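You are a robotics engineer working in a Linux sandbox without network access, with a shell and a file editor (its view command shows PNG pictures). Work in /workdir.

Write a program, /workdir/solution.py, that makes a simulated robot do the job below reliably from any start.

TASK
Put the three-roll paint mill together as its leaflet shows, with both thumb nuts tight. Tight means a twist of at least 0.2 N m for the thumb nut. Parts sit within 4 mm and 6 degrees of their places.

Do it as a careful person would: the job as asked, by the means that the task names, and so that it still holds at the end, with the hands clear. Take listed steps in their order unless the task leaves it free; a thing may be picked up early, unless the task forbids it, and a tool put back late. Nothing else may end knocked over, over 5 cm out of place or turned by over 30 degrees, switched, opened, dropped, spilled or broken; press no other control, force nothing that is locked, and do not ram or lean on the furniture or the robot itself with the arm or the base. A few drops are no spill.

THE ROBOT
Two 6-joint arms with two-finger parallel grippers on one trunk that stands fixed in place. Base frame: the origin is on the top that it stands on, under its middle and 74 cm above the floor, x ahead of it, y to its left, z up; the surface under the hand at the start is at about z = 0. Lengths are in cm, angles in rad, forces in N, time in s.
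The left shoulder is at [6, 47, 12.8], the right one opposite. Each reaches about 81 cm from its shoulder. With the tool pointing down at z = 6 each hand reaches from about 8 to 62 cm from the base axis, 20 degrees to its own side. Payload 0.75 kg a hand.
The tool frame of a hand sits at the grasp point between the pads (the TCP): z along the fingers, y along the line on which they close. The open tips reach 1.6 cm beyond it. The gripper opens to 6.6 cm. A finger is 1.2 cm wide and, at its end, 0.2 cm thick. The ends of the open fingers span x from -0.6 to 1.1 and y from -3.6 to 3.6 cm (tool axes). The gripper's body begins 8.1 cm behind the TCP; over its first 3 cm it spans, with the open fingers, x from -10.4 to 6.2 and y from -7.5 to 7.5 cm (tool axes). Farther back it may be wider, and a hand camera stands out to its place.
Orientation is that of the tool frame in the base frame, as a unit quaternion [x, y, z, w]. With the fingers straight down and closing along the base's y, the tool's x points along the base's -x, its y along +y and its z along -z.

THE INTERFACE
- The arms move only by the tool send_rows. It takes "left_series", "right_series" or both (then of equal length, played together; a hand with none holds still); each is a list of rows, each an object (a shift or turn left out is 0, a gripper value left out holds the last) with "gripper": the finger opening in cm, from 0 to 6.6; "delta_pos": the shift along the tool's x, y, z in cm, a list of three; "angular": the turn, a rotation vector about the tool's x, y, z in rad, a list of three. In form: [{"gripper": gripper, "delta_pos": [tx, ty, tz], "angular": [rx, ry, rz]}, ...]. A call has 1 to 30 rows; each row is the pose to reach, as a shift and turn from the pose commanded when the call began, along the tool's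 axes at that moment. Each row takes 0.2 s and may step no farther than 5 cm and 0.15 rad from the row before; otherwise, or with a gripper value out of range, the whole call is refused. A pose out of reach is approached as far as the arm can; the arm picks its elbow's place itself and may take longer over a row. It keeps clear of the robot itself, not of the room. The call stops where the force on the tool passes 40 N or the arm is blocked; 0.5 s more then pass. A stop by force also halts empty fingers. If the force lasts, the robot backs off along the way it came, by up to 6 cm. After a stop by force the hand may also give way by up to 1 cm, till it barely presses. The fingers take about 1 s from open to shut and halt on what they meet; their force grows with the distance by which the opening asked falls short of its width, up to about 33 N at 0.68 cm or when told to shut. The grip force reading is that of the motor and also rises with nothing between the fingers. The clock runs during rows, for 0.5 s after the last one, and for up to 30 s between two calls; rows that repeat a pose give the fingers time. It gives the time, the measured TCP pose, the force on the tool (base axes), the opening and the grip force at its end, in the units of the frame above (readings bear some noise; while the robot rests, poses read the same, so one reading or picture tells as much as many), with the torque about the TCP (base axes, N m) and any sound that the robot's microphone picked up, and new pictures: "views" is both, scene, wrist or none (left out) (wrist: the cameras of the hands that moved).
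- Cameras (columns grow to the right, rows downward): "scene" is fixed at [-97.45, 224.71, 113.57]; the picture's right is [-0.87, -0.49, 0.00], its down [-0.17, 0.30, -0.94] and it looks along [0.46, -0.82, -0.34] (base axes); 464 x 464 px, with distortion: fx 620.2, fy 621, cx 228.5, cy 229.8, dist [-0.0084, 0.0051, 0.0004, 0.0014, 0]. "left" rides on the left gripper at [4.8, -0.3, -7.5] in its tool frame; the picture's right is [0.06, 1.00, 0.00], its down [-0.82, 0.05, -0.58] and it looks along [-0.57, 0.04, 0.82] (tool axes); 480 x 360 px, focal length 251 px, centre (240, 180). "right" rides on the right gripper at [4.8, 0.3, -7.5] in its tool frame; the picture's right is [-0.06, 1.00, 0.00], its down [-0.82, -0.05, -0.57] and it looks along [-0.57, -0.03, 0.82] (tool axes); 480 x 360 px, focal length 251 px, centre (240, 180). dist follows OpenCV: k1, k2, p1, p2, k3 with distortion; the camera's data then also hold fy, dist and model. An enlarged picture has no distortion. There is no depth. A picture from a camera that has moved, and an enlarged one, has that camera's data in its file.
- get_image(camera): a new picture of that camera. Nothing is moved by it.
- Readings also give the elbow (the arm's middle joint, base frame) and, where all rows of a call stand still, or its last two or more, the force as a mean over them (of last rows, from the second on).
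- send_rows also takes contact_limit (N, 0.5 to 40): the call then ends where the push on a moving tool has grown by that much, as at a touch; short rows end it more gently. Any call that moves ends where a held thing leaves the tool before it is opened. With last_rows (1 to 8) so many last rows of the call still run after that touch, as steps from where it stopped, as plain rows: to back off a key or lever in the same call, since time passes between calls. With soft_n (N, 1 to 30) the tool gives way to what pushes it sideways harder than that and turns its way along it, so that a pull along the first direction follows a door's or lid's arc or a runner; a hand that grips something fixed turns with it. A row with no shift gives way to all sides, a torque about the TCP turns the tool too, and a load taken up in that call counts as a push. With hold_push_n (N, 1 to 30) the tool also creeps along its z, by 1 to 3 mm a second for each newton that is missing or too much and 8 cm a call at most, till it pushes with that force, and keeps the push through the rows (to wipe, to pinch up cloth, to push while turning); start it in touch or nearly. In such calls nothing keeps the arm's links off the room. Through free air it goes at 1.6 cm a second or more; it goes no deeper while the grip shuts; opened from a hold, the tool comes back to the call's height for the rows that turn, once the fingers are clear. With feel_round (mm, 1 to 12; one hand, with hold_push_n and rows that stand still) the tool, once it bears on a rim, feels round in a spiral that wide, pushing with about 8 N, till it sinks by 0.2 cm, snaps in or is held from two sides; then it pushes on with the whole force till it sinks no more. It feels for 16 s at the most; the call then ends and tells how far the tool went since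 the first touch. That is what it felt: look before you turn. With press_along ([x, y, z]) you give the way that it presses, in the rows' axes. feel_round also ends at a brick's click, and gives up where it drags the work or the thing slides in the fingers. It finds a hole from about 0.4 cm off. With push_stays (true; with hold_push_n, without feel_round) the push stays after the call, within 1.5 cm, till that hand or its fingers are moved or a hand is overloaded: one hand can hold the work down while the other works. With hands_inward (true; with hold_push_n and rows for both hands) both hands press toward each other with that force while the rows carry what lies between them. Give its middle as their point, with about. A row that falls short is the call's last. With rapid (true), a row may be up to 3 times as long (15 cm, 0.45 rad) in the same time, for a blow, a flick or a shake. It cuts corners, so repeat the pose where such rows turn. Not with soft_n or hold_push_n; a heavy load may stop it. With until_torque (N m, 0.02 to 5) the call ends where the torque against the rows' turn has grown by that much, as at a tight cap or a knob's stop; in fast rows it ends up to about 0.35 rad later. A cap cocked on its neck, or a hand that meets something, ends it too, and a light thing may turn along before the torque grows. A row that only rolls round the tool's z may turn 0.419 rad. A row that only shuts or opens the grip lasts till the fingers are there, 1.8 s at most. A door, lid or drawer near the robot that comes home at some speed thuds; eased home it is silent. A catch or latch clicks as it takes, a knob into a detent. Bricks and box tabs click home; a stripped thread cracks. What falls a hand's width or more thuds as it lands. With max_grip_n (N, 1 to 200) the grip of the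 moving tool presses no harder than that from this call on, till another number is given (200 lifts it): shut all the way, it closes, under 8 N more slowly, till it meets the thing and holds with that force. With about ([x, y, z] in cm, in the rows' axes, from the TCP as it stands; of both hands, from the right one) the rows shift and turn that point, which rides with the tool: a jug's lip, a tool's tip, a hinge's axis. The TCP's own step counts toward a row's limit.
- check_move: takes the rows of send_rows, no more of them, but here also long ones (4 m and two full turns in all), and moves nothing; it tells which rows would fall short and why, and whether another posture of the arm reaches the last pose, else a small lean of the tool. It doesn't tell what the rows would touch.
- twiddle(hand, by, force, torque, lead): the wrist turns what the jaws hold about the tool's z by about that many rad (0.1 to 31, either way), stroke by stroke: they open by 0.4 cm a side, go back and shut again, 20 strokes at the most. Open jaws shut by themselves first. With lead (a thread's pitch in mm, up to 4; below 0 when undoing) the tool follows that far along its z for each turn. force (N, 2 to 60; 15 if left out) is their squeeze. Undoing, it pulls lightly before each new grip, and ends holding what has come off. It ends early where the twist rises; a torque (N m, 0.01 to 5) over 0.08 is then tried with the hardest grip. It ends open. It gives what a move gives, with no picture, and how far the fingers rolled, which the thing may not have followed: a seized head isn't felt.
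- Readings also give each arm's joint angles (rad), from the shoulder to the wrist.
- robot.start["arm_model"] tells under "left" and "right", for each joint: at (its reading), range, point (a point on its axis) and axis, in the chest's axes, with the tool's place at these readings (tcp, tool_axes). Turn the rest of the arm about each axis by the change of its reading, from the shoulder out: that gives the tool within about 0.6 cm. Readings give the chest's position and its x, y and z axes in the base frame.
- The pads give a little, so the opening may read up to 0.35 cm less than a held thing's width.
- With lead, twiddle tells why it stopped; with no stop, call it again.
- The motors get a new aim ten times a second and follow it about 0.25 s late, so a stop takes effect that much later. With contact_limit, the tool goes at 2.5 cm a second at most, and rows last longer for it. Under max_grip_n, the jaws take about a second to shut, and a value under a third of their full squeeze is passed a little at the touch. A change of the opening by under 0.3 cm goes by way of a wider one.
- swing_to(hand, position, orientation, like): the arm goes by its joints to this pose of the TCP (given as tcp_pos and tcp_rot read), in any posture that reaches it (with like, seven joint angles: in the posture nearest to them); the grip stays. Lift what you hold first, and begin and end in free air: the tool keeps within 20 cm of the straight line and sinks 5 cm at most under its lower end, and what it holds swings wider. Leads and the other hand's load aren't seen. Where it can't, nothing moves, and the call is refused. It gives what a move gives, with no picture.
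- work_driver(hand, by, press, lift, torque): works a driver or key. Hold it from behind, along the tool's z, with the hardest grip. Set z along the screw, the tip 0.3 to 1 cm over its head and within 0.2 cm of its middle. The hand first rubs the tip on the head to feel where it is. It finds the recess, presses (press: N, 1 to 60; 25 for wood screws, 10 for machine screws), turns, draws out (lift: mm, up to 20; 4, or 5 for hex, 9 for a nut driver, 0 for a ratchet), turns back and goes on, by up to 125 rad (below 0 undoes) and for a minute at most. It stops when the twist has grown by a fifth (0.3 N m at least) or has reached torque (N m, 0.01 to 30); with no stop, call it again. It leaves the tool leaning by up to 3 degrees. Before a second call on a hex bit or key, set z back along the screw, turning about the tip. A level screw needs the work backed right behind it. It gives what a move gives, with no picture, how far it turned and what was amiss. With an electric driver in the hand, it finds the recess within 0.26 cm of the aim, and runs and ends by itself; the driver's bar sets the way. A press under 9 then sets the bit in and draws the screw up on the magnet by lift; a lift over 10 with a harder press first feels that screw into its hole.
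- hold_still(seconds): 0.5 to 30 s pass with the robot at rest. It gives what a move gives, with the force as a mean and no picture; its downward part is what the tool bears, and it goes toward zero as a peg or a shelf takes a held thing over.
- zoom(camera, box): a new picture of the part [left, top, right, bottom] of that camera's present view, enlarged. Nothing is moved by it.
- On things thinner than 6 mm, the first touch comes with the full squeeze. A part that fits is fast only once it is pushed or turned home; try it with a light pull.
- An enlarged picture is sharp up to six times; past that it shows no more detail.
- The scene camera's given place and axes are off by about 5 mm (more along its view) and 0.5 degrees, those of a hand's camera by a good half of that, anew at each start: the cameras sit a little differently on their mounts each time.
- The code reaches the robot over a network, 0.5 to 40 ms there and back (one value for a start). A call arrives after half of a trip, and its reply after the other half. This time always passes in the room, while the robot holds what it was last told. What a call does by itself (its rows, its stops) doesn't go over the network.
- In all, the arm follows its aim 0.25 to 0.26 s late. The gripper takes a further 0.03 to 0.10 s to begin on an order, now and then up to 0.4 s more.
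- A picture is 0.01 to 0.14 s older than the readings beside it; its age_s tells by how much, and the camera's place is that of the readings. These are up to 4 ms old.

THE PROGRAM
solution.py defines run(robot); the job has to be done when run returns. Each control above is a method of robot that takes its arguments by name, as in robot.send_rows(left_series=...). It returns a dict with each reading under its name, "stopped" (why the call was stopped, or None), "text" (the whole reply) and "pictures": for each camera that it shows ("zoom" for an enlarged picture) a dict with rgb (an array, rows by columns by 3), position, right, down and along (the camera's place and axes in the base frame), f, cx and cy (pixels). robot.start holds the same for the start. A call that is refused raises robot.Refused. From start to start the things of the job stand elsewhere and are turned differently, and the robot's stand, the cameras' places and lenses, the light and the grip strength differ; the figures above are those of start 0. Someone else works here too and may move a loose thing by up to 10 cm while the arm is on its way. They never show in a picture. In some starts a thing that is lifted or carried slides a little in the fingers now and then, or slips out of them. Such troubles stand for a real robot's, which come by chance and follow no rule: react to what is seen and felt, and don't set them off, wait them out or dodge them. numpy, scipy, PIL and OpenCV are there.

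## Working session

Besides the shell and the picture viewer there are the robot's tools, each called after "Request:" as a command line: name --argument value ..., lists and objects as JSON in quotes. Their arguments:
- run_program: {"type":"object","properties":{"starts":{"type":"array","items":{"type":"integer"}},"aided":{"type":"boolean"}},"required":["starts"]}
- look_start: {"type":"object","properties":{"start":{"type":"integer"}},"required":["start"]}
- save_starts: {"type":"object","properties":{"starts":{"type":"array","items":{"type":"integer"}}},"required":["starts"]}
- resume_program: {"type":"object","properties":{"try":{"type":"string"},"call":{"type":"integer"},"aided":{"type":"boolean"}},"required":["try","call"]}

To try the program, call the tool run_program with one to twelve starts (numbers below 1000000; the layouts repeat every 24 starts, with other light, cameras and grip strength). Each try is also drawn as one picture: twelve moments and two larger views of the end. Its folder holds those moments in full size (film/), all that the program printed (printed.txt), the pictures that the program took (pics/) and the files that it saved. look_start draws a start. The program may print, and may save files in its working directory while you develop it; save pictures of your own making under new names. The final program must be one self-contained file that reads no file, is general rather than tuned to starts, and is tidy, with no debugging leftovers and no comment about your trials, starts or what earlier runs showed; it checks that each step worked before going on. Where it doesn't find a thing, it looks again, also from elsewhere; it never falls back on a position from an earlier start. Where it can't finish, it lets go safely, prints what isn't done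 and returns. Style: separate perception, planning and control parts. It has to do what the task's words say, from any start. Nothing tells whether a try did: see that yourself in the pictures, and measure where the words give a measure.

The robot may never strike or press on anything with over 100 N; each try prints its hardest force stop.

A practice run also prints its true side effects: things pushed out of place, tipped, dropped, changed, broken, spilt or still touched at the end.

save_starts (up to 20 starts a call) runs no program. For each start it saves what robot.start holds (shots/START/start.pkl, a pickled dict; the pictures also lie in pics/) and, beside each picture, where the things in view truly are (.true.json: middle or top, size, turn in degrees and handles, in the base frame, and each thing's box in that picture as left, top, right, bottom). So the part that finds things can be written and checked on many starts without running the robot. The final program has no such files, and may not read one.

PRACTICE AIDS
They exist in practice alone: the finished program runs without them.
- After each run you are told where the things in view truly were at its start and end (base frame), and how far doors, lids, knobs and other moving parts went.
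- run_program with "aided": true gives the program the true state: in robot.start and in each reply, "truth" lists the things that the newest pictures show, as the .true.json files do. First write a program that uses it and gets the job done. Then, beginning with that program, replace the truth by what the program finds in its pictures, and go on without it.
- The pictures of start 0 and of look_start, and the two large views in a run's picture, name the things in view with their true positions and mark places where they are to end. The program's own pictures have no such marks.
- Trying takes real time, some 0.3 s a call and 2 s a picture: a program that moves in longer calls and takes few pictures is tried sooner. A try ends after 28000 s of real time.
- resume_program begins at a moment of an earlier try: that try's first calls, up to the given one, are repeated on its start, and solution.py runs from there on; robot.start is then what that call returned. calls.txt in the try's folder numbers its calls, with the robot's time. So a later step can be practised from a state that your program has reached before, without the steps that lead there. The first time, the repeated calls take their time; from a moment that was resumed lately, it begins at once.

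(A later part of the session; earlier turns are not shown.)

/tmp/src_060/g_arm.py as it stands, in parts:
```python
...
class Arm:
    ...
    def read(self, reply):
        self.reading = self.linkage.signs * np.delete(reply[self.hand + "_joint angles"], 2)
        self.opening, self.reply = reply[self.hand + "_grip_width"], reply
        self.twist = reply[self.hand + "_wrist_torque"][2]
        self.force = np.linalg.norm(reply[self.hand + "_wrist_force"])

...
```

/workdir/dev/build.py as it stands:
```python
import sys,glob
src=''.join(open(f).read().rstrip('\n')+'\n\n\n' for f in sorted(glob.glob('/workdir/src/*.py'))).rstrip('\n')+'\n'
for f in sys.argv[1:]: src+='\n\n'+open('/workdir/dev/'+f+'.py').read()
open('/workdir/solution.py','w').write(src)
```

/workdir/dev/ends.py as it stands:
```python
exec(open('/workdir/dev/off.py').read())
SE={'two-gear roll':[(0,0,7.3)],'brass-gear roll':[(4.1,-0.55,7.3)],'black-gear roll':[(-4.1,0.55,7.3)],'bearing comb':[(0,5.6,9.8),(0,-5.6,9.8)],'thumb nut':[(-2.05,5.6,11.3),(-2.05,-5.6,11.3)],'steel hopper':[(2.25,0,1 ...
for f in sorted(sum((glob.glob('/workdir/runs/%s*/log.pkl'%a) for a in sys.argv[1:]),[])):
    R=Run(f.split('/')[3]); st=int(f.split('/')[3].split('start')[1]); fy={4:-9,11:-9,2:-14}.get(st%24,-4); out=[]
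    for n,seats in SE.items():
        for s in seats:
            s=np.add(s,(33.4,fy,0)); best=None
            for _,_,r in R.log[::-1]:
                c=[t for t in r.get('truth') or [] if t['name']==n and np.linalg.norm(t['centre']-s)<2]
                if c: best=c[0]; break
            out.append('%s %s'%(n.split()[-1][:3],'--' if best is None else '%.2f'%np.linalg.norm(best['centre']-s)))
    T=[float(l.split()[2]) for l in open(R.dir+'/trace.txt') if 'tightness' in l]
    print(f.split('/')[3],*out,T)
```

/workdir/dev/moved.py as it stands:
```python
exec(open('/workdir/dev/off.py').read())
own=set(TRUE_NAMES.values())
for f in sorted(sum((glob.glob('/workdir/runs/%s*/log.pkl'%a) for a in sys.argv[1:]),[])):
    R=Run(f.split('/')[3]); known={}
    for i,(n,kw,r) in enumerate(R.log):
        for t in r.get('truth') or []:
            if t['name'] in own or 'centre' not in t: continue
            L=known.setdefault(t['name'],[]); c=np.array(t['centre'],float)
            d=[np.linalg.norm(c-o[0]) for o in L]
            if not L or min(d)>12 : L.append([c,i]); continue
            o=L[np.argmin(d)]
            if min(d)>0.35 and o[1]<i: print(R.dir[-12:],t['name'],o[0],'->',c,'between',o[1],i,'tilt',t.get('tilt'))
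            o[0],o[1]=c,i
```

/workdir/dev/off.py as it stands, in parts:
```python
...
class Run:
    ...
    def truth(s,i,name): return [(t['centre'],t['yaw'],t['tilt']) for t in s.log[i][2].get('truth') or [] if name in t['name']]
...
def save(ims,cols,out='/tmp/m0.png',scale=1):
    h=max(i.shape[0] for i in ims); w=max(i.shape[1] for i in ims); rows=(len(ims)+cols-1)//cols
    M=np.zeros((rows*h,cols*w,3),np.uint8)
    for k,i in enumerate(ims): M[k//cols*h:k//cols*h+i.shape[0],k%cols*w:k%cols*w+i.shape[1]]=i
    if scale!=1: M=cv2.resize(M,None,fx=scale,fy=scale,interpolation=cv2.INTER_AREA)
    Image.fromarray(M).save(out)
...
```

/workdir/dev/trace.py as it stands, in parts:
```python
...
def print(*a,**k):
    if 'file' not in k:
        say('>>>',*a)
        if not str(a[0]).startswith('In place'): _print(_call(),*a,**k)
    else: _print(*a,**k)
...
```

Request:
run_program --starts '[2023,2024,2025,2026]' --aided true

```text
start 2023: the program ran to its end; ended at 1324 s after 787 calls; force stops 0; side effects: none; picture: runs/065_start2023/film.png
truly, at the start (base frame, cm): two-gear roll middle [34.9, 17.5, 3.4], turned -90.0 degrees; brass-gear roll middle [23.4, 11.0, 2.3], turned 153.0 degrees; black-gear roll middle [47.8, 16.2, 2.0], turned 87.0 degrees; bearing comb middle [18.6, -20.7, 1.9], turned 130.0 degrees; bearing comb middle [17.0, -36.1, 1.9], turned 72.0 degrees; steel hopper middle [44.2, -22.6, 2.0], turned 113.0 degrees; steel apron chute middle [46.5, -43.6, 0.9], turned 152.0 degrees; roll mill crank middle [33.4, -34.0, 5.1], turned 90.0 degrees; thumb nut middle [18.6, -3.3, 0.8], turned 15.0 degrees; thumb nut middle [28.9, -28.1, 0.8], turned 113.0 degrees; piston middle [32.4, 32.5, 4.1], turned -90.0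 degrees; leaflet middle [64.3, 0.8, 13.3], turned -88.0 degrees; palm knob middle [23.9, 34.0, 1.2], turned 90.0 degrees; steel barrel middle [33.4, 40.5, 3.1], turned -90.0 degrees
truly, at the end (base frame, cm): two-gear roll middle [33.4, -4.1, 7.3], turned -90.0 degrees; brass-gear roll middle [37.6, -4.5, 7.3], turned -90.0 degrees; black-gear roll middle [29.3, -3.4, 7.3], turned -90.0 degrees; bearing comb middle [33.4, 1.5, 9.8], turned -90.0 degrees; bearing comb middle [33.3, -9.6, 9.8], turned -90.0 degrees; steel hopper middle [35.7, -4.0, 11.5], turned 90.0 degrees; steel apron chute middle [23.4, -4.0, 4.9], turned -90.0 degrees; roll mill crank middle [41.4, -15.2, 5.1], turned 101.0 degrees; thumb nut middle [31.3, 1.6, 11.3], turned -127.0 degrees; thumb nut middle [31.4, -9.6, 11.3], turned -31.0 degrees; steel barrel middle [33.4, 40.5, 3.1], turned -90.0 degrees; brass screw cap middle [24.4, 41.0, 0.8], turned 90.0 degrees; piston middle [32.4, 32.5, 4.1], turned -90.0 degrees; palm knob middle [23.9, 34.0, 1.2], turned 90.0 degrees; leaflet middle [59.7, 53.0, 13.3], turned -90.0 degrees; brass nozzle middle [23.9, 69.2, 2.9], turned -90.0 degrees
787 The mill is put together and both nuts are tight.
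787 cpu 76

start 2024: the program ran to its end; ended at 1347 s after 824 calls; force stops 0; side effects: none; picture: runs/065_start2024/film.png
truly, at the start (base frame, cm): two-gear roll middle [34.9, 17.5, 3.4], turned -90.0 degrees; brass-gear roll middle [23.4, 11.1, 2.3], turned 122.0 degrees; black-gear roll middle [46.2, 23.1, 2.0], turned -4.0 degrees; bearing comb middle [29.1, -24.7, 1.9], turned -166.0 degrees; bearing comb middle [19.1, -26.7, 1.9], turned 144.0 degrees; steel hopper middle [47.3, -13.4, 2.0], turned 89.0 degrees; steel apron chute middle [42.6, -32.6, 0.9], turned -69.0 degrees; roll mill crank middle [33.4, -34.0, 5.1], turned 90.0 degrees; thumb nut middle [35.7, -17.0, 0.8], turned -3.0 degrees; steel barrel middle [33.4, 40.5, 3.1], turned -90.0 degrees; leaflet middle [59.8, 53.0, 13.3], turned -90.0 degrees; piston middle [32.4, 32.5, 4.1], turned -90.0 degrees; brass screw cap middle [24.4, 41.0, 0.8], turned 90.0 degrees; palm knob middle [23.9, 34.0, 1.2], turned 90.0 degrees; tube socket middle [40.9, 72.0, 2.1], turned -90.0 degrees; yoke middle [33.4, 72.8, 1.6], turned -90.0 degrees
truly, at the end (base frame, cm): two-gear roll middle [33.4, -4.2, 7.3], turned -90.0 degrees; brass-gear roll middle [37.5, -4.7, 7.3], turned -90.0 degrees; black-gear roll middle [29.4, -3.4, 7.3], turned -90.0 degrees; bearing comb middle [33.4, 1.5, 9.8], turned -90.0 degrees; bearing comb middle [33.3, -9.6, 9.8], turned -90.0 degrees; steel hopper middle [35.6, -4.1, 11.5], turned 90.0 degrees; steel apron chute middle [23.4, -3.9, 4.9], turned -90.0 degrees; roll mill crank middle [41.4, -15.2, 5.1], turned 93.0 degrees; thumb nut middle [31.3, -9.6, 11.3], turned 12.0 degrees; thumb nut middle [31.3, 1.6, 11.3], turned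 96.0 degrees; steel barrel middle [33.4, 40.5, 3.1], turned -90.0 degrees; brass screw cap middle [24.4, 41.0, 0.8], turned 90.0 degrees; piston middle [32.4, 32.5, 4.1], turned -90.0 degrees; palm knob middle [23.9, 34.0, 1.2], turned 90.0 degrees; leaflet middle [59.8, 53.0, 13.3], turned -90.0 degrees
208 Trouble: stopped in row 8 (left hand): the held thing left the tool
352 Trouble: stopped in row 8 (right hand): the held thing left the tool
824 The mill is put together and both nuts are tight.
824 cpu 85

start 2025: the program ran to its end; ended at 1447 s after 861 calls; force stops 0; side effects: none; picture: runs/065_start2025/film.png
truly, at the start (base frame, cm): two-gear roll middle [34.9, 17.5, 3.4], turned -90.0 degrees; brass-gear roll middle [23.1, 7.5, 2.3], turned 17.0 degrees; black-gear roll middle [42.1, 17.8, 3.4], turned -90.0 degrees; bearing comb middle [31.4, -24.5, 1.9], turned 21.0 degrees; bearing comb middle [5.9, -15.6, 1.9], turned 174.0 degrees; steel hopper middle [44.7, -30.4, 2.0], turned -67.0 degrees; steel apron chute middle [21.5, -42.5, 0.9], turned 156.0 degrees; roll mill crank middle [33.4, -34.0, 5.1], turned 90.0 degrees; thumb nut middle [24.4, -33.0, 0.8], turned 122.0 degrees; thumb nut middle [17.7, -0.9, 0.8], turned 166.0 degrees; steel barrel middle [33.4, 40.5, 3.1], turned -90.0 degrees; leaflet middle [59.8, 53.0, 13.3], turned -90.0 degrees; piston middle [32.4, 32.5, 4.1], turned -90.0 degrees; brass screw cap middle [24.4, 41.0, 0.8], turned 90.0 degrees; palm knob middle [23.9, 34.0, 1.2], turned 90.0 degrees; tube socket middle [40.9, 72.0, 2.1], turned -90.0 degrees
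truly, at the end (base frame, cm): two-gear roll middle [33.4, -4.1, 7.3], turned -90.0 degrees; brass-gear roll middle [37.5, -4.7, 7.3], turned -90.0 degrees; black-gear roll middle [29.3, -3.6, 7.3], turned -90.0 degrees; bearing comb middle [33.5, 1.6, 9.8], turned -90.0 degrees; bearing comb middle [33.4, -9.6, 9.8], turned -90.0 degrees; steel hopper middle [35.6, -4.0, 11.5], turned 90.0 degrees; steel apron chute middle [23.4, -4.2, 4.9], turned -90.0 degrees; roll mill crank middle [41.4, -15.3, 5.1], turned 103.0 degrees; thumb nut middle [31.3, -9.6, 11.3], turned 24.0 degrees; thumb nut middle [31.3, 1.6, 11.3], turned -89.0 degrees; steel barrel middle [33.4, 40.5, 3.1], turned -90.0 degrees; brass screw cap middle [24.4, 41.0, 0.8], turned 90.0 degrees; piston middle [32.4, 32.5, 4.1], turned -90.0 degrees; palm knob middle [23.9, 34.0, 1.2], turned 90.0 degrees; leaflet middle [59.8, 53.0, 13.3], turned -90.0 degrees
527 Trouble: the thumb nut does not show where it was
729 Trouble: the fingers read 0.0 cm, which is not the apron chute
861 The mill is put together and both nuts are tight.
861 cpu 92

start 2026: the program ran to its end; ended at 1462 s after 872 calls; force stops 0; side effects: none; picture: runs/065_start2026/film.png
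truly, at the start (base frame, cm): two-gear roll middle [43.0, 26.2, 2.3], turned 167.0 degrees; brass-gear roll middle [20.4, 13.5, 2.3], turned 78.0 degrees; black-gear roll middle [34.8, -2.4, 3.2], turned 12.0 degrees; bearing comb middle [40.2, -36.7, 1.9], turned -14.0 degrees; bearing comb middle [33.3, -48.4, 1.9], turned -104.0 degrees; steel hopper middle [42.2, -21.4, 2.0], turned 19.0 degrees; steel apron chute middle [63.1, -39.4, 0.9], turned 138.0 degrees; roll mill crank middle [33.4, -34.0, 5.1], turned 90.0 degrees; thumb nut middle [49.6, -30.2, 0.8], turned -77.0 degrees; thumb nut middle [25.2, -38.3, 0.8], turned 168.0 degrees; steel barrel middle [33.4, 40.5, 3.1], turned -90.0 degrees; leaflet middle [59.8, 53.0, 13.3], turned -90.0 degrees; piston middle [32.4, 32.5, 4.1], turned -90.0 degrees; palm knob middle [23.9, 34.0, 1.2], turned 90.0 degrees; tube socket middle [40.9, 72.0, 2.1], turned -90.0 degrees; yoke middle [33.4, 72.8, 1.6], turned -90.0 degrees
truly, at the end (base frame, cm): two-gear roll middle [33.4, -4.1, 7.3], turned -90.0 degrees; brass-gear roll middle [37.5, -4.6, 7.3], turned -90.0 degrees; black-gear roll middle [29.3, -3.6, 7.3], turned -90.0 degrees; bearing comb middle [33.3, 1.7, 9.8], turned -90.0 degrees; bearing comb middle [33.3, -9.6, 9.8], turned -90.0 degrees; steel hopper middle [35.5, -4.0, 11.5], turned -90.0 degrees; steel apron chute middle [23.4, -4.0, 4.9], turned -90.0 degrees; roll mill crank middle [41.4, -15.3, 5.1], turned 80.0 degrees; thumb nut middle [31.3, 1.6, 11.3], turned -135.0 degrees; thumb nut middle [31.3, -9.6, 11.3], turned 114.0 degrees; steel barrel middle [33.4, 40.5, 3.1], turned -90.0 degrees; piston middle [32.4, 32.5, 4.1], turned -90.0 degrees; palm knob middle [23.9, 34.0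, 1.2], turned 90.0 degrees; leaflet middle [59.8, 53.0, 13.3], turned -90.0 degrees
92 Trouble: stopped in row 9 (right hand): the held thing left the tool
872 The mill is put together and both nuts are tight.
872 cpu 98
```

```bash
cd /workdir; python3 dev/ends.py 065; python3 dev/moved.py 065; grep -h "NOTE\|STOP" runs/06[045]*/trace.txt | grep -v "torque" | cut -c1-160 | head -20; awk '($1>=515 && $1<=545) || ($1>=712 && $1<=760)' runs/065_start2025/trace.txt | cut -c1-230
```

```text
065_start2023 rol 0.10 rol 0.11 rol 0.05 com 0.10 com 0.10 nut 0.05 nut 0.05 hop 0.05 chu 0.00 cra 0.00 [0.32, 0.35]
065_start2024 rol 0.20 rol 0.15 rol 0.11 com 0.10 com 0.10 nut 0.05 nut 0.05 hop 0.11 chu 0.10 cra 0.00 [0.34, 0.36]
065_start2025 rol 0.10 rol 0.15 rol 0.15 com 0.10 com 0.00 nut 0.05 nut 0.05 hop 0.05 chu 0.20 cra 0.10 [0.35, 0.34]
065_start2026 rol 0.10 rol 0.05 rol 0.15 com 0.14 com 0.10 nut 0.05 nut 0.05 hop 0.15 chu 0.00 cra 0.10 [0.42, 0.38]
519   refind thumb nut True [0.74] [ 23.94 -32.83   0.76] y-89 up [-0.  0.  1.] moved 0.1 true [24.4, -33.0, 0.8] y122 t0
519    misfit left -10.37 across 24.34 angle 0.1
519 TAKE thumb nut right slant 0 at [0.  0.  0.3] open 4.5600000000000005 cost 0.4 out [[0.0, 0.0, 5.0]]
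524    measure s0.66 n146 d[ 0.05  0.03 -0.01] [-0.1  0.1  0. ] a1.00 [ 23.99 -32.8    0.75] y-89 true [24.4, -33.0, 0.8] y122 t0
527    measure s0.00 n170 d[0. 0. 0.] [-0.  0.  0.] a-1.00 NONE true [28.8, -37.2, 0.8] y117 t0
527 >>> Trouble: the thumb nut does not show where it was
535   refind thumb nut True [0.88, 0.64, 0.44] [ 29.84 -38.5    0.77] y-90 up [-0.  0.  1.] moved 8.2 true [30.4, -38.6, 0.8] y117 t0
535   neighbour apron chute True [0.28] [ 20.98 -42.19   1.01] y-21 up [-0.  0.  1.] moved 6.3 true [21.5, -42.5, 0.9] y156 t0
541   refind thumb nut True [0.76, 0.77, 0.62] [ 29.89 -38.42   0.76] y89 up [-0. -0.  1.] moved 0.1 true [30.4, -38.6, 0.8] y117 t0
541   neighbour apron chute True [0.41] [ 21.29 -42.42   1.16] y154 up [-0. -0.  1.] moved 6.3 true [21.5, -42.5, 0.9] y156 t0
541    misfit left -10.37 across 28.94 angle 0.8
541 TAKE thumb nut right slant 0 at [0.  0.  0.3] open 4.5600000000000005 cost 0.4 out [[0.0, 0.0, 5.0]]
714   refind apron chute True [0.65] [ 21.   -42.42   1.14] y155 up [-0. -0.  1.] moved 0.3 true [21.5, -42.5, 0.9] y156 t0
714    misfit left -3.65 across 38.59 angle 117.8
714 TAKE apron chute right slant 2 at [-3.8   4.36  0.2 ] open 2.2800000000000002 cost 0.0 out [[0.0, 0.0, 5.0]]
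718    measure s0.82 n782 d[-0.06 -0.04 -0.4 ] [ 0.2 -1.7 -0.1] a0.94 [ 20.99 -42.33   0.75] y155 true [21.5, -42.5, 0.9] y156 t0
721    measure s0.81 n819 d[0.01 0.04 0.04] [ 0.2 -0.2 -0. ] a0.93 [ 21.02 -42.36   0.78] y155 true [21.5, -42.5, 0.9] y156 t0
729 >>> Trouble: the fingers read 0.0 cm, which is not the apron chute
741   refind apron chute True [0.66, 0.53] [ 21.85 -42.96   1.05] y155 up [-0. -0.  1.] moved 1.1 true [22.4, -43.1, 0.9] y155 t0
741    misfit left -3.74 across 39.10 angle 117.5
741 TAKE apron chute right slant 2 at [-3.8   4.36  0.2 ] open 2.2800000000000002 cost 0.0 out [[0.0, 0.0, 5.0]]
746    measure s0.74 n805 d[-0.17  0.02 -0.27] [-0.3 -1.9 -0.5] a0.94 [ 21.94 -42.8    0.78] y154 true [22.4, -43.1, 0.9] y155 t0
750    measure s0.75 n951 d[ 0.04 -0.05 -0.02] [ 0.2 -0.1  0.2] a0.93 [ 21.88 -42.82   0.77] y154 true [22.4, -43.1, 0.9] y155 t0
758    held s0.62 n215 d[-0.15  0.07  0.17] [ 1.2  3.4 -2. ] w 0.41 [ 21.76 -42.86   5.63] y153 true [22.2, -43.2, 4.7] y155 t11
```

```bash
cd /workdir; python3 - <<'E'
exec(open('/workdir/dev/off.py').read())
R=Run('065_start2025')
for i in range(721,734):
    n,kw,r=R.log[i]
    if n=='send_rows': print(i,len(kw.get('right_series',[])),r['right_tcp_pos'],r['right_grip_width'],r['right_gripper_force'],r['right_wrist_force'],r['stopped'],R.truth(i,'chute'))
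    else: print(i,n,R.truth(i,'chute'))
E
```

```text
721 zoom [([21.5, -42.5, 0.9], 156.0, 0)]
722 2 [25.94, -43.45, 5.6] 2.26 0.0 [4.5, -0.4, -0.3] None [([21.5, -42.5, 0.9], 156.0, 0)]
723 4 [25.98, -43.42, 3.92] 2.26 0.1 [0.6, -1.0, 2.5] None [([21.5, -42.5, 0.9], 156.0, 0)]
724 2 [25.8, -43.41, 3.84] 2.26 0.1 [-4.1, -2.3, -0.6] None [([21.5, -42.5, 0.9], 156.0, 0)]
725 2 [26.08, -43.43, 4.01] 2.26 0.1 [0.2, 0.6, -2.9] None [([21.5, -42.5, 0.9], 156.0, 0)]
726 5 [26.07, -43.3, 2.14] 2.26 0.0 [1.3, -0.2, 3.0] None [([21.5, -42.5, 0.9], 156.0, 0)]
727 2 [25.97, -43.32, 2.11] 2.26 0.0 [3.6, 1.4, -2.0] None [([21.5, -42.5, 0.9], 156.0, 0)]
728 3 [26.05, -43.33, 2.16] 0.22 27.0 [5.3, 2.9, -0.2] None [([21.6, -42.6, 0.9], 155.0, 0)]
729 8 [25.86, -43.46, 7.07] 0.0 18.5 [-0.7, 0.4, -3.1] None [([22.4, -43.1, 0.9], 155.0, 0)]
730 0 [25.82, -43.47, 7.08] 0.0 18.8 [-1.3, 0.2, -0.5] stopped in row 2 (right hand): the held thing left the tool; the commanded pose is now the measured one [([22.4, -43.1, 0.9], 155.0, 0)]
731 0 [25.82, -43.47, 7.08] 0.0 18.3 [0.0, 0.6, -0.1] None [([22.4, -43.1, 0.9], 155.0, 0)]
732 3 [25.88, -43.47, 7.08] 0.81 0.1 [1.1, -0.3, 0.9] None [([22.4, -43.1, 0.9], 155.0, 0)]
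733 3 [25.48, -43.56, 8.64] 0.81 0.1 [-0.2, 0.1, -5.2] None [([22.4, -43.1, 0.9], 155.0, 0)]
```

```bash
cd /workdir; cp -r src /tmp/src_065; python3 dev/build.py; cp solution.py /tmp/final_v3.py; diff /tmp/final_v2.py solution.py
```

```text
2355,2357c2355
<             arm.line(shifted(low, 0.9 * Z), pressing=True)
<             self.check_hold(arm)
<             if arm.tool[2, 3] - low[2, 3] < 0.35:
---
>             if self.pull(arm, 0.9) < 0.42:
2360a2359,2367
> 
>     def pull(self, arm, height):
>         """Pull the held nut up.  Returns how far it comes, which is less than the fingers do if they slide."""
>         low, before = arm.tool, arm.tool @ arm.in_hand
>         arm.line(shifted(low, height * Z), pressing=True)
>         self.check_hold(arm)
>         if (arm.tool - low)[2, 3] > 0.3:
>             self.fit_held(arm, SLIDE / 2)
>         return (arm.tool @ arm.in_hand - before)[2, 3]
```

Request:
run_program --starts '[3011,3012,3013,3014]'

```text
start 3011: the program ran to its end; ended at 1295 s after 781 calls; force stops 0; side effects: none; picture: runs/066_start3011/film.png
truly, at the start (base frame, cm): two-gear roll middle [11.2, -11.3, 2.3], turned -99.0 degrees; brass-gear roll middle [14.5, 10.3, 2.3], turned 92.0 degrees; black-gear roll middle [42.9, 4.4, 2.0], turned -174.0 degrees; bearing comb middle [52.7, -38.2, 1.9], turned 3.0 degrees; bearing comb middle [45.9, -51.3, 1.9], turned -150.0 degrees; steel hopper middle [38.3, -22.4, 2.0], turned 3.0 degrees; steel apron chute middle [30.5, -44.6, 0.9], turned 68.0 degrees; roll mill crank middle [33.4, -39.0, 5.1], turned 90.0 degrees; thumb nut middle [30.2, -31.2, 0.8], turned -100.0 degrees; thumb nut middle [28.6, -25.1, 0.8], turned -103.0 degrees; leaflet middle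 [59.8, 48.0, 13.3], turned -90.0 degrees; steel barrel middle [33.4, 35.5, 3.1], turned -90.0 degrees; tube socket middle [40.9, 67.0, 2.1], turned -90.0 degrees; brass screw cap middle [24.4, 36.0, 0.8], turned 90.0 degrees; piston middle [32.4, 27.5, 4.1], turned -90.0 degrees; yoke middle [33.4, 67.8, 1.6], turned -90.0 degrees
truly, at the end (base frame, cm): two-gear roll middle [33.4, -8.9, 7.3], turned -90.0 degrees; brass-gear roll middle [37.5, -9.7, 7.3], turned -90.0 degrees; black-gear roll middle [29.3, -8.6, 7.3], turned -90.0 degrees; bearing comb middle [33.4, -3.4, 9.8], turned -90.0 degrees; bearing comb middle [33.4, -14.6, 9.8], turned -90.0 degrees; steel hopper middle [35.7, -9.0, 11.5], turned 90.0 degrees; steel apron chute middle [23.4, -9.1, 4.9], turned -90.0 degrees; roll mill crank middle [41.4, -20.2, 5.1], turned 101.0 degrees; thumb nut middle [31.3, -14.6, 11.3], turned 140.0 degrees; thumb nut middle [31.3, -3.4, 11.3], turned 121.0 degrees; steel barrel middle [33.4, 35.5, 3.1], turned -90.0 degrees; brass screw cap middle [24.4, 36.0, 0.8], turned 90.0 degrees; piston middle [32.4, 27.5, 4.1], turned -90.0 degrees; palm knob middle [23.9, 29.0, 1.2], turned 90.0 degrees
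In place: two-gear roll
In place: brass-gear roll
In place: black-gear roll
In place: bearing comb
In place: bearing comb
In place: thumb nut
In place: thumb nut
In place: hopper
In place: apron chute
In place: crank
The mill is put together and both nuts are tight.

start 3012: the program ran to its end; ended at 1385 s after 826 calls; force stops 0; side effects: none; picture: runs/066_start3012/film.png
truly, at the start (base frame, cm): two-gear roll middle [13.0, 19.0, 2.3], turned -30.0 degrees; brass-gear roll middle [22.5, 7.1, 2.3], turned -171.0 degrees; black-gear roll middle [41.9, 9.0, 2.0], turned 18.0 degrees; bearing comb middle [38.4, -43.8, 1.9], turned 3.0 degrees; bearing comb middle [15.3, -18.2, 1.9], turned -38.0 degrees; steel hopper middle [44.7, -19.3, 2.0], turned 13.0 degrees; steel apron chute middle [55.1, -33.5, 0.9], turned 15.0 degrees; roll mill crank middle [33.4, -34.0, 5.1], turned 90.0 degrees; thumb nut middle [29.7, -22.8, 0.8], turned 107.0 degrees; thumb nut middle [43.5, -31.5, 0.8], turned -157.0 degrees; steel barrel middle [33.4, 40.5, 3.1], turned -90.0 degrees; leaflet middle [59.8, 53.0, 13.3], turned -90.0 degrees; piston middle [32.4, 32.5, 4.1], turned -90.0 degrees; tube socket middle [40.9, 72.0, 2.1], turned -90.0 degrees; yoke middle [33.4, 72.8, 1.6], turned -90.0 degrees
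truly, at the end (base frame, cm): two-gear roll middle [33.4, -4.1, 7.3], turned -90.0 degrees; brass-gear roll middle [37.5, -4.6, 7.3], turned -90.0 degrees; black-gear roll middle [29.3, -3.6, 7.3], turned -90.0 degrees; bearing comb middle [33.5, -9.6, 9.8], turned -90.0 degrees; bearing comb middle [33.4, 1.6, 9.8], turned -90.0 degrees; steel hopper middle [35.7, -3.9, 11.5], turned -90.0 degrees; steel apron chute middle [23.4, -4.1, 4.9], turned -90.0 degrees; roll mill crank middle [41.4, -15.3, 5.1], turned 102.0 degrees; thumb nut middle [31.3, 1.6, 11.3], turned -11.0 degrees; thumb nut middle [31.3, -9.6, 11.3], turned 86.0 degrees; steel barrel middle [33.4, 40.5, 3.1], turned -90.0 degrees; brass screw cap middle [24.4, 41.0, 0.8], turned 90.0 degrees; piston middle [32.4, 32.5, 4.1], turned -90.0 degrees; leaflet middle [59.8, 53.0, 13.3], turned -90.0 degrees; palm knob middle [23.9, 34.0, 1.2], turned 90.0 degrees; tube socket middle [40.9, 72.0, 2.1], turned -90.0 degrees
In place: two-gear roll
In place: brass-gear roll
In place: black-gear roll
In place: bearing comb
In place: bearing comb
In place: thumb nut
In place: thumb nut
In place: hopper
Trouble: stopped in row 1 (right hand): the held thing left the tool
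In place: apron chute
In place: crank
The mill is put together and both nuts are tight.

start 3013: the program ran to its end; ended at 3439 s after 1810 calls; force stops 0; side effects: none; picture: runs/066_start3013/film.png
truly, at the start (base frame, cm): two-gear roll middle [34.9, 17.5, 3.4], turned -90.0 degrees; brass-gear roll middle [21.5, 8.2, 2.3], turned -3.0 degrees; black-gear roll middle [47.1, 3.5, 2.0], turned 78.0 degrees; bearing comb middle [41.3, -24.8, 1.9], turned -22.0 degrees; bearing comb middle [25.3, -28.1, 1.9], turned 115.0 degrees; steel hopper middle [14.5, -14.8, 2.0], turned -34.0 degrees; steel apron chute middle [42.2, -41.8, 0.9], turned 23.0 degrees; roll mill crank middle [33.4, -34.0, 5.1], turned 90.0 degrees; thumb nut middle [49.4, -29.7, 0.8], turned -93.0 degrees; thumb nut middle [25.1, -40.6, 0.8], turned 67.0 degrees; steel barrel middle [33.4, 40.5, 3.1], turned -90.0 degrees; leaflet middle [59.7, 53.0, 13.3], turned -90.0 degrees; piston middle [32.4, 32.5, 4.1], turned -90.0 degrees; palm knob middle [23.9, 34.0, 1.2], turned 90.0 degrees; tube socket middle [40.9, 72.0, 2.1], turned -90.0 degrees; yoke middle [33.4, 72.8, 1.6], turned -90.0 degrees
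truly, at the end (base frame, cm): two-gear roll middle [33.4, -4.0, 7.3], turned -90.0 degrees; brass-gear roll middle [37.5, -4.6, 7.3], turned -90.0 degrees; black-gear roll middle [29.4, -3.6, 7.3], turned -90.0 degrees; bearing comb middle [33.4, 1.5, 9.8], turned -91.0 degrees; bearing comb middle [33.5, -9.5, 9.8], turned -89.0 degrees; steel hopper middle [35.9, -3.9, 12.1], turned 89.0 degrees; steel apron chute middle [42.2, -41.8, 0.9], turned 23.0 degrees; roll mill crank middle [33.4, -34.0, 5.1], turned 90.0 degrees; thumb nut middle [31.3, 1.6, 11.3], turned -145.0 degrees; thumb nut middle [31.4, -9.6, 11.3], turned -17.0 degrees; piston middle [32.4, 32.5, 4.1], turned -90.0 degrees; palm knob middle [23.9, 34.0, 1.2], turned 90.0 degrees
In place: two-gear roll
In place: brass-gear roll
In place: black-gear roll
In place: bearing comb
In place: bearing comb
In place: thumb nut
In place: thumb nut
Trouble: a move leads out of the right arm's reach
Trouble: a move leads out of the right arm's reach
Trouble: a move leads out of the right arm's reach
Trouble: the hopper does not go into its place
Trouble: a move leads out of the right arm's reach
Trouble: a move leads out of the right arm's reach
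Trouble: the hopper does not go into its place
Trouble: the hopper does not sit in its place
Trouble: a move leads out of the left arm's reach
Trouble: the hopper does not go into its place
Trouble: the hopper does not go into its place
Trouble: the fingers read 4.0 cm, which is not the hopper
Giving up: a step has failed 12 times
Not done: hopper, apron chute, crank

start 3014: the program ran to its end; ended at 1411 s after 807 calls; force stops 0; side effects: none; picture: runs/066_start3014/film.png
truly, at the start (base frame, cm): two-gear roll middle [48.7, 13.1, 2.3], turned 86.0 degrees; brass-gear roll middle [18.2, 10.7, 2.3], turned -67.0 degrees; black-gear roll middle [33.4, 28.5, 2.0], turned -1.0 degrees; bearing comb middle [28.8, -26.3, 1.9], turned 59.0 degrees; bearing comb middle [42.6, -22.7, 1.9], turned -178.0 degrees; steel hopper middle [6.9, -24.9, 2.0], turned 117.0 degrees; steel apron chute middle [42.0, -39.5, 0.9], turned 150.0 degrees; roll mill crank middle [33.4, -34.0, 5.1], turned 90.0 degrees; thumb nut middle [48.3, -24.9, 0.8], turned 60.0 degrees; thumb nut middle [18.3, -15.1, 0.8], turned -158.0 degrees; piston middle [32.4, 32.5, 4.1], turned -90.0 degrees; leaflet middle [63.8, 0.8, 13.3], turned -92.0 degrees; steel barrel middle [33.4, 40.5, 3.1], turned -90.0 degrees
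truly, at the end (base frame, cm): two-gear roll middle [33.4, -4.1, 7.3], turned -90.0 degrees; brass-gear roll middle [37.5, -4.5, 7.3], turned -90.0 degrees; black-gear roll middle [29.3, -3.6, 7.3], turned -90.0 degrees; bearing comb middle [33.3, -9.6, 9.8], turned -90.0 degrees; bearing comb middle [33.4, 1.5, 9.8], turned -90.0 degrees; steel hopper middle [35.7, -4.1, 11.5], turned -90.0 degrees; steel apron chute middle [23.4, -3.9, 4.9], turned -90.0 degrees; roll mill crank middle [41.4, -15.2, 5.1], turned 105.0 degrees; thumb nut middle [31.3, -9.6, 11.3], turned 5.0 degrees; thumb nut middle [31.3, 1.6, 11.3], turned 33.0 degrees; steel barrel middle [33.4, 40.5, 3.1], turned -90.0 degrees; brass screw cap middle [24.4, 41.0, 0.8], turned 90.0 degrees; piston middle [32.4, 32.5, 4.1], turned -90.0 degrees; palm knob middle [23.9, 34.0, 1.2], turned 90.0 degrees; leaflet middle [59.8, 53.0, 13.3], turned -90.0 degrees
In place: two-gear roll
Trouble: stopped in row 9 (right hand): the held thing left the tool
Trouble: stopped in row 7 (right hand): the held thing left the tool
In place: brass-gear roll
In place: black-gear roll
In place: bearing comb
In place: bearing comb
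In place: thumb nut
In place: thumb nut
In place: hopper
In place: apron chute
In place: crank
The mill is put together and both nuts are tight.
```

```bash
cd /workdir; python3 - <<'E'
exec(open('/workdir/dev/off.py').read())
for f in sorted(glob.glob('/workdir/runs/0[56][0-9]*/log.pkl'))[-30:]:
    name=f.split('/')[3]; R=Run(name); st=int(name.split('start')[1]); fy={4:-9,11:-9,2:-14}.get(st%24,-4); out=[]
    for side in (1,-1):
        seq=[]
        for i,(_,_,r) in enumerate(R.log):
            for t in r.get('truth') or []:
                if t['name']=='bearing comb' and abs(t['centre'][2]-9.8)<0.06 and abs(t['centre'][1]-fy-side*5.6)<0.6:
                    v=(round(side*(t['centre'][1]-fy),1),int(t['yaw'])+90)
                    if not seq or seq[-1][1]!=v: seq.append((i,v))
        out.append(' '.join('%d:%s/%d'%(i,*v) for i,v in seq[-4:]))
    print(name,' | '.join(out))
E
cat src/e_kinematics.py | sed -n 1,106p; grep -n "def plan_twist" -A16 src/*.py; grep -n "class Room" -A62 src/f_planning.py; grep -n "^RELEASE\|RELEASE =\|RELEASE,\|HOVER" src/*.py | head -5; cat dev/ck.sh dev/res.py
```

```text
055_start136 341:5.6/0 344:5.5/0 | 391:5.6/0
055_start137 303:5.7/0 | 355:5.7/0
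056_start138 319:5.6/0 | 374:5.7/0
056_start139 368:5.6/0 | 
056_start141 271:5.7/0 | 323:5.6/0
056_start142 306:5.5/0 | 364:5.7/0
057_start123 367:5.6/0 | 422:5.6/0
057_start130 350:5.7/0 | 406:5.6/0
057_start139 371:5.6/0 | 414:5.6/0 416:5.5/0
057_start143 287:5.5/0 | 336:5.7/0 339:5.6/1
058_start145  | 645:5.6/0 1110:5.6/1 1113:5.7/-1 1174:5.6/0
058_start150  | 575:5.7/0 851:5.6/1
058_start158 518:5.6/0 | 572:5.6/0
058_start163 548:5.6/0 | 764:5.6/0
059_start146 1052:5.6/-2 1057:5.5/-2 1059:5.6/-1 1060:5.6/-2 | 491:5.6/0 668:5.5/0 1051:5.6/-1 1052:5.7/-1
059_start152 377:5.6/0 | 435:5.7/0 623:5.6/0
059_start156 439:5.5/0 823:5.6/0 | 575:5.6/1
059_start161 381:5.6/0 937:5.6/1 | 
060_start135 357:5.5/0 | 406:5.5/0
060_start140 474:5.7/0 | 534:5.6/0
060_start144 294:5.6/0 | 350:5.6/0
060_start147 432:5.7/0 | 483:5.7/0
064_start144 314:5.6/0 | 369:5.5/0
064_start2020 320:5.7/0 | 371:5.7/0
064_start2021 281:5.7/0 | 333:5.7/0
064_start2022 328:5.6/0 | 381:5.6/0
065_start2023 299:5.5/0 | 353:5.6/0
065_start2024 319:5.5/0 | 394:5.6/0
065_start2025 312:5.6/0 | 373:5.6/0
065_start2026 375:5.7/0 | 439:5.6/0
# ======================================================================================
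# Planning: the arm's kinematics and their calibration
# ======================================================================================

UPPER_ARM, FOREARM, HAND_LENGTH = np.array([5.955, 0, 30.0]), 30.0, 19.97


class Linkage:
    """One arm's six joints.  The angles are the robot's, with the left arm's signs turned round."""

    def __init__(self, start, hand):
        model = start["arm_model"][hand]
        self.shoulder = np.array(start["chest position"]) + np.array(model["point"][1]) @ start["chest axes"]
        side = 1 if hand == "right" else -1
        self.signs = np.array([side, 1, 1, side, 1, side])
        self.low, self.high = np.delete(np.array(model["range"]), 2, 0).T

    def chain(self, joints):
        """The corner of the upper arm, the elbow, the wrist and the tool's pose."""
        upper = rot(Z * joints[0]) @ rot(Y * joints[1])
        fore = upper @ rot(Y * joints[2])
        hand = fore @ rot(Z * joints[3]) @ rot(Y * joints[4]) @ rot(Z * joints[5])
        elbow = self.shoulder + upper @ UPPER_ARM
        wrist = elbow + FOREARM * fore[:, 2]
        return elbow - UPPER_ARM[0] * upper[:, 0], elbow, wrist, pose(wrist + HAND_LENGTH * hand[:, 2], hand)

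    def tool(self, joints):
        return self.chain(joints)[3]

    def solve(self, tool, margin=0.0, roll_free=False):
        """The joints for a pose, with the elbow up and the wrist bent down, or None."""
        wrist = tool[:3, 3] - HAND_LENGTH * tool[:3, 2] - self.shoulder
        upper, crook = np.linalg.norm(UPPER_ARM), np.arctan2(UPPER_ARM[0], UPPER_ARM[2])
        cosine = (wrist @ wrist - upper ** 2 - FOREARM ** 2) / (2 * upper * FOREARM)
        if abs(cosine) >= 1:
            return None
        bend, turn = np.arccos(cosine), np.arctan2(wrist[1], wrist[0])
        lift = (np.arctan2(np.hypot(wrist[0], wrist[1]), wrist[2]) - crook
                - np.arctan2(FOREARM * np.sin(bend), upper + FOREARM * cosine))
        rest = (rot(Z * turn) @ rot(Y * (lift + bend + crook))).T @ tool[:3, :3]
        joints = np.array([turn, lift, bend + crook, np.arctan2(rest[1, 2], rest[0, 2]),
                           np.arccos(np.clip(rest[2, 2], -1, 1)), np.arctan2(rest[2, 1], -rest[2, 0])])
        in_range = ((joints > self.low + margin) & (joints < self.high - margin))[:6 - roll_free].all()
        well_posed = bend > 0.15 + 2 * margin and joints[4] > 0.2 + margin and abs(joints[3]) < 1.8 - margin
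        return joints if in_range and well_posed else None


class Calibration:
    """A Kalman filter for what the readings miss: each arm's joint offsets and camera mount, and
    the place of the bolted frame, which is the landmark that they are learnt from."""

    OFFSET_SPREAD = np.array([1, 1, 1, 2.5, 2.5, 2.5]) * DEG
    DRIFT = 0.03 * DEG
    LOOK_NOISE = spread(0.03, 0.1)

    def __init__(self, start, hands):
        self.linkages = {hand: Linkage(start, hand) for hand in hands}
        self.first = {hand: 3 + 12 * k for k, hand in enumerate(hands)}
        self.mounts = {hand: inv(reading_pose(start, hand)) @ camera_pose(start["pictures"][hand]) for hand in hands}
        arm_spread = np.r_[self.OFFSET_SPREAD, 0.35, 0.35, 0.45, [0.3 * DEG] * 3]
        self.state = np.zeros(3 + 12 * len(hands))
        self.covariance = np.diag(np.r_[3, 3, 0.3, np.tile(arm_spread, len(hands))] ** 2)

    def offsets(self, hand):
        return self.state[self.first[hand]:][:6]

    def mount(self, hand, state=None):
        state = self.state if state is None else state
        return self.mounts[hand] @ to_pose(state[self.first[hand] + 6:][:6])

    def camera(self, hand, reading, state=None):
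        state = self.state if state is None else state
        return self.linkages[hand].tool(reading + state[self.first[hand]:][:6]) @ self.mount(hand, state)

    def frame(self, state=None):
        x, y, yaw = (self.state if state is None else state)[:3]
        return pose((x, y, 0), rot(Z * yaw))

    def place_frame(self, frame):
        self.state[:3] = frame[0, 3], frame[1, 3], heading(frame)

    def loosen(self, hand, amount):
        """Allow for a change of the offsets, as a new load or posture brings it."""
        index = self.first[hand] + np.arange(6)
        self.covariance[index, index] += np.square(amount)

    def expect(self, sighting):
        """A pose that depends on the state, its derivative and its covariance."""
        middle = sighting(self.state)
        slope = np.column_stack([to_step(inv(middle) @ sighting(self.state + 1e-5 * unit_step)) / 1e-5
                                 for unit_step in np.eye(len(self.state))])
        return middle, slope, slope @ self.covariance @ slope.T + carry(self.LOOK_NOISE, inv(middle))

    def learn(self, sighting, fit):
        """Take in a fit of such a pose that had the expected one as its prior."""
        prior = self.state.copy()
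        for _ in range(3):
            middle, slope, doubt = self.expect(sighting)
            gain = self.covariance @ slope.T @ np.linalg.inv(doubt)
            self.state = prior + gain @ (to_step(inv(middle) @ fit.place) + slope @ (self.state - prior))
        values, vectors = np.linalg.eigh(self.covariance - gain @ (doubt - fit.covariance) @ gain.T)
        self.covariance = vectors * np.maximum(values, 1e-10) @ vectors.T


def reading_pose(reply, hand):
    return pose(reply[hand + "_tcp_pos"], Rotation.from_quat(reply[hand + "_tcp_rot"]).as_matrix())
src/fa_grasps.py:257:def plan_twist(linkage, axis, hold, roll):
src/fa_grasps.py-258-    """The joints that have the tool at `hold` in these axes, turned about their z till the wrist has this roll."""
src/fa_grasps.py-259-    angle = 0.0
src/fa_grasps.py-260-    for _ in range(3):
src/fa_grasps.py-261-        joints = linkage.solve(axis @ pose(rotation=rot(Z * angle)) @ hold, roll_free=True)
src/fa_grasps.py-262-        if joints is None:
src/fa_grasps.py-263-            raise Trouble("the stud is out of the arm's reach")
src/fa_grasps.py-264-        angle += joints[5] - roll
src/fa_grasps.py-265-    return joints
59:class Room:
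60-    """Tells how much room one arm has, with the other arm at `beside`, or else parked."""
61-
62-    LINK_RADII = np.array([4.0, 4.0, 4.5, 6.0] + [4.0] * 8)
63-    FOOT_GUARD = 13.0  # the robot lets no hand come nearer than this to the foot of an arm
64-    FAR = 4.0
65-
66-    def __init__(self, world, arm, opening=None, load=None, without=(), beside=None, berth=0.0):
67-        """load is the points of a held part, in the tool's axes; berth is added round the gripper's body."""
68-        self.linkage, self.clutter = arm.linkage, world.clutter
69-        self.obstacles = [(shape, inv(place), apply(place, shape.centre)) for shape, place in world.obstacles(without)]
70-        self.hand = hand_points(round(arm.opening if opening is None else opening, 1))
71-        self.points = self.hand if load is None else np.vstack([self.hand, load])
72-        self.radii = berth * (self.points[:, 2] < -7)
73-        self.feet = np.array([[*one.linkage.shoulder[:2], 2.0] for one in (arm, arm.other)])
74-        _, _, wrist, tool = chain = arm.other.linkage.chain(arm.other.parking if beside is None else beside)
75-        self.other = np.vstack([self.link_points(arm.other.linkage, *chain[:3]),
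76-                                apply(tool, HAND_BODY.corners), np.linspace(wrist, tool[:3, 3], 5)])
77-
78-    @staticmethod
79-    def link_points(linkage, corner, elbow, wrist):
80-        return np.vstack([np.linspace(linkage.shoulder, corner, 7)[3:], np.linspace(elbow, wrist, 8)])
81-
82-    def __call__(self, joints):
83-        corner, elbow, wrist, tool = self.linkage.chain(joints)
84-        links, carried = self.link_points(self.linkage, corner, elbow, wrist), apply(tool, self.points)
85-        room = min(cdist(carried, links[:4]).min() - self.LINK_RADII[0],
86-                   cdist(carried[:len(self.hand)], self.feet).min() - self.FOOT_GUARD)
87-        return min(room, self.around(np.vstack([carried, links]), np.r_[self.radii, self.LINK_RADII]))
88-
89-    def of_hand(self, tool):
90-        return self.around(apply(tool, self.points), self.radii)
91-
92-    def around(self, points, radius):
93-        """The room round some balls."""
94-        room = min(self.FAR, points[:, 2].min(), (cdist(points, self.other).min(1) - radius).min() - self.LINK_RADII[0])
95-        for shape, inward, centre in self.obstacles:
96-            near = np.flatnonzero(((points - centre) ** 2).sum(1) < (shape.radius + radius + room) ** 2)
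97-            if len(near):
98-                distance = shape.distance(apply(inward, points[near]), radius[near] + room)
99-                room = min(room, (distance - radius[near]).min())
100-        return room if self.clutter is None else min(room, (self.clutter.distance(points) - radius).min())
101-
102-
103-JOINT_REACH = np.array([55, 55, 45, 20, 20, 12])
104-
105-
106-def joint_distance(a, b):
107-    """About how far a point of the arm moves at most between two joint vectors."""
108-    return np.linalg.norm((b - a) * JOINT_REACH, axis=-1)
109-
110-
111-def joint_line(a, b, stride):
112-    """Joint vectors from a (left out) to b, a stride apart at most."""
113-    return np.linspace(a, b, 1 + max(1, int(np.ceil(joint_distance(a, b) / stride))))[1:]
114-
115-
116-def grow_trees(start, goal, allowed, draws):
117-    """A path of allowed joint vectors, from two trees that grow toward the draws and each other, or None."""
118-    def grow(tree, aim, most):
119-        path = min(tree, key=lambda path: joint_distance(path[-1], aim))
120-        for joints in joint_line(path[-1], aim, 1.5)[:most]:
121-            if not allowed(joints):
src/fa_grasps.py:5:HOVER, RETREAT, RELEASE, SKIM, EASE = 6.0, 3.5, 0.5, 0.5, 14 * DEG
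src/fa_grasps.py:65:        least = min(shut, line_room(Room(world, arm, opening, without=[thing]), tool, tool @ pose(-Z * HOVER), 6))
src/fa_grasps.py:74:    cost += max(0, -line_room(Room(world, arm, opening, without=[thing], berth=1.2), tool, tool @ pose(-Z * HOVER), 3))
src/fa_grasps.py:82:    room = Room(world, arm, grip.width + RELEASE, without=[thing])
src/fa_grasps.py:157:        room, count = Room(world, take.arm, take.grip.width + RELEASE, without=[thing], berth=1.5), len(choices)
#!/bin/bash
# dev/ck.sh RUN N [extra tails] : build a solution.py that goes on from a checkpoint
echo "CK='$1/ck$2'" > /workdir/dev/ckname.py; r=$1; n=$2; shift; shift
cd /workdir; python3 dev/build.py rec trace ckname res "$@"; grep "CHECKPOINT ${n%c} " runs/$r/trace.txt
@recorded
def run(robot):
    c=restore(robot,CK); c.prepare=lambda: None; c.pending=[p for p in c.pending if not c.world.seated_at(p[1])]
    try: c.assemble()
    except Trouble as e: print('Giving up',e)
    c.wind_up()
```

```bash
cd /workdir; python3 - <<'E'
import glob,re
from PIL import Image,ImageDraw
fs=sorted(glob.glob('runs/066_start3013/pics/*.png'),key=lambda f:int(f.split('/')[-1].split('_')[0]))
n=lambda f:int(f.split('/')[-1].split('_')[0])
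z=[f for f in fs if 'zoom' in f]
sel=[f for f in z if 330<n(f)<720][-14:-2:2][:4]+z[-40::10]
W=4; w,h=400,300
im=Image.new('RGB',(W*w,((len(sel)+W-1)//W)*h))
for i,f in enumerate(sel):
    t=Image.open(f).convert('RGB').resize((w,h)); ImageDraw.Draw(t).text((4,4),f.split('/')[-1],fill=(255,0,0)); im.paste(t,(i%W*w,i//W*h))
im.save('/tmp/sheet.png'); print(len(sel))
E
```

```text
8
```

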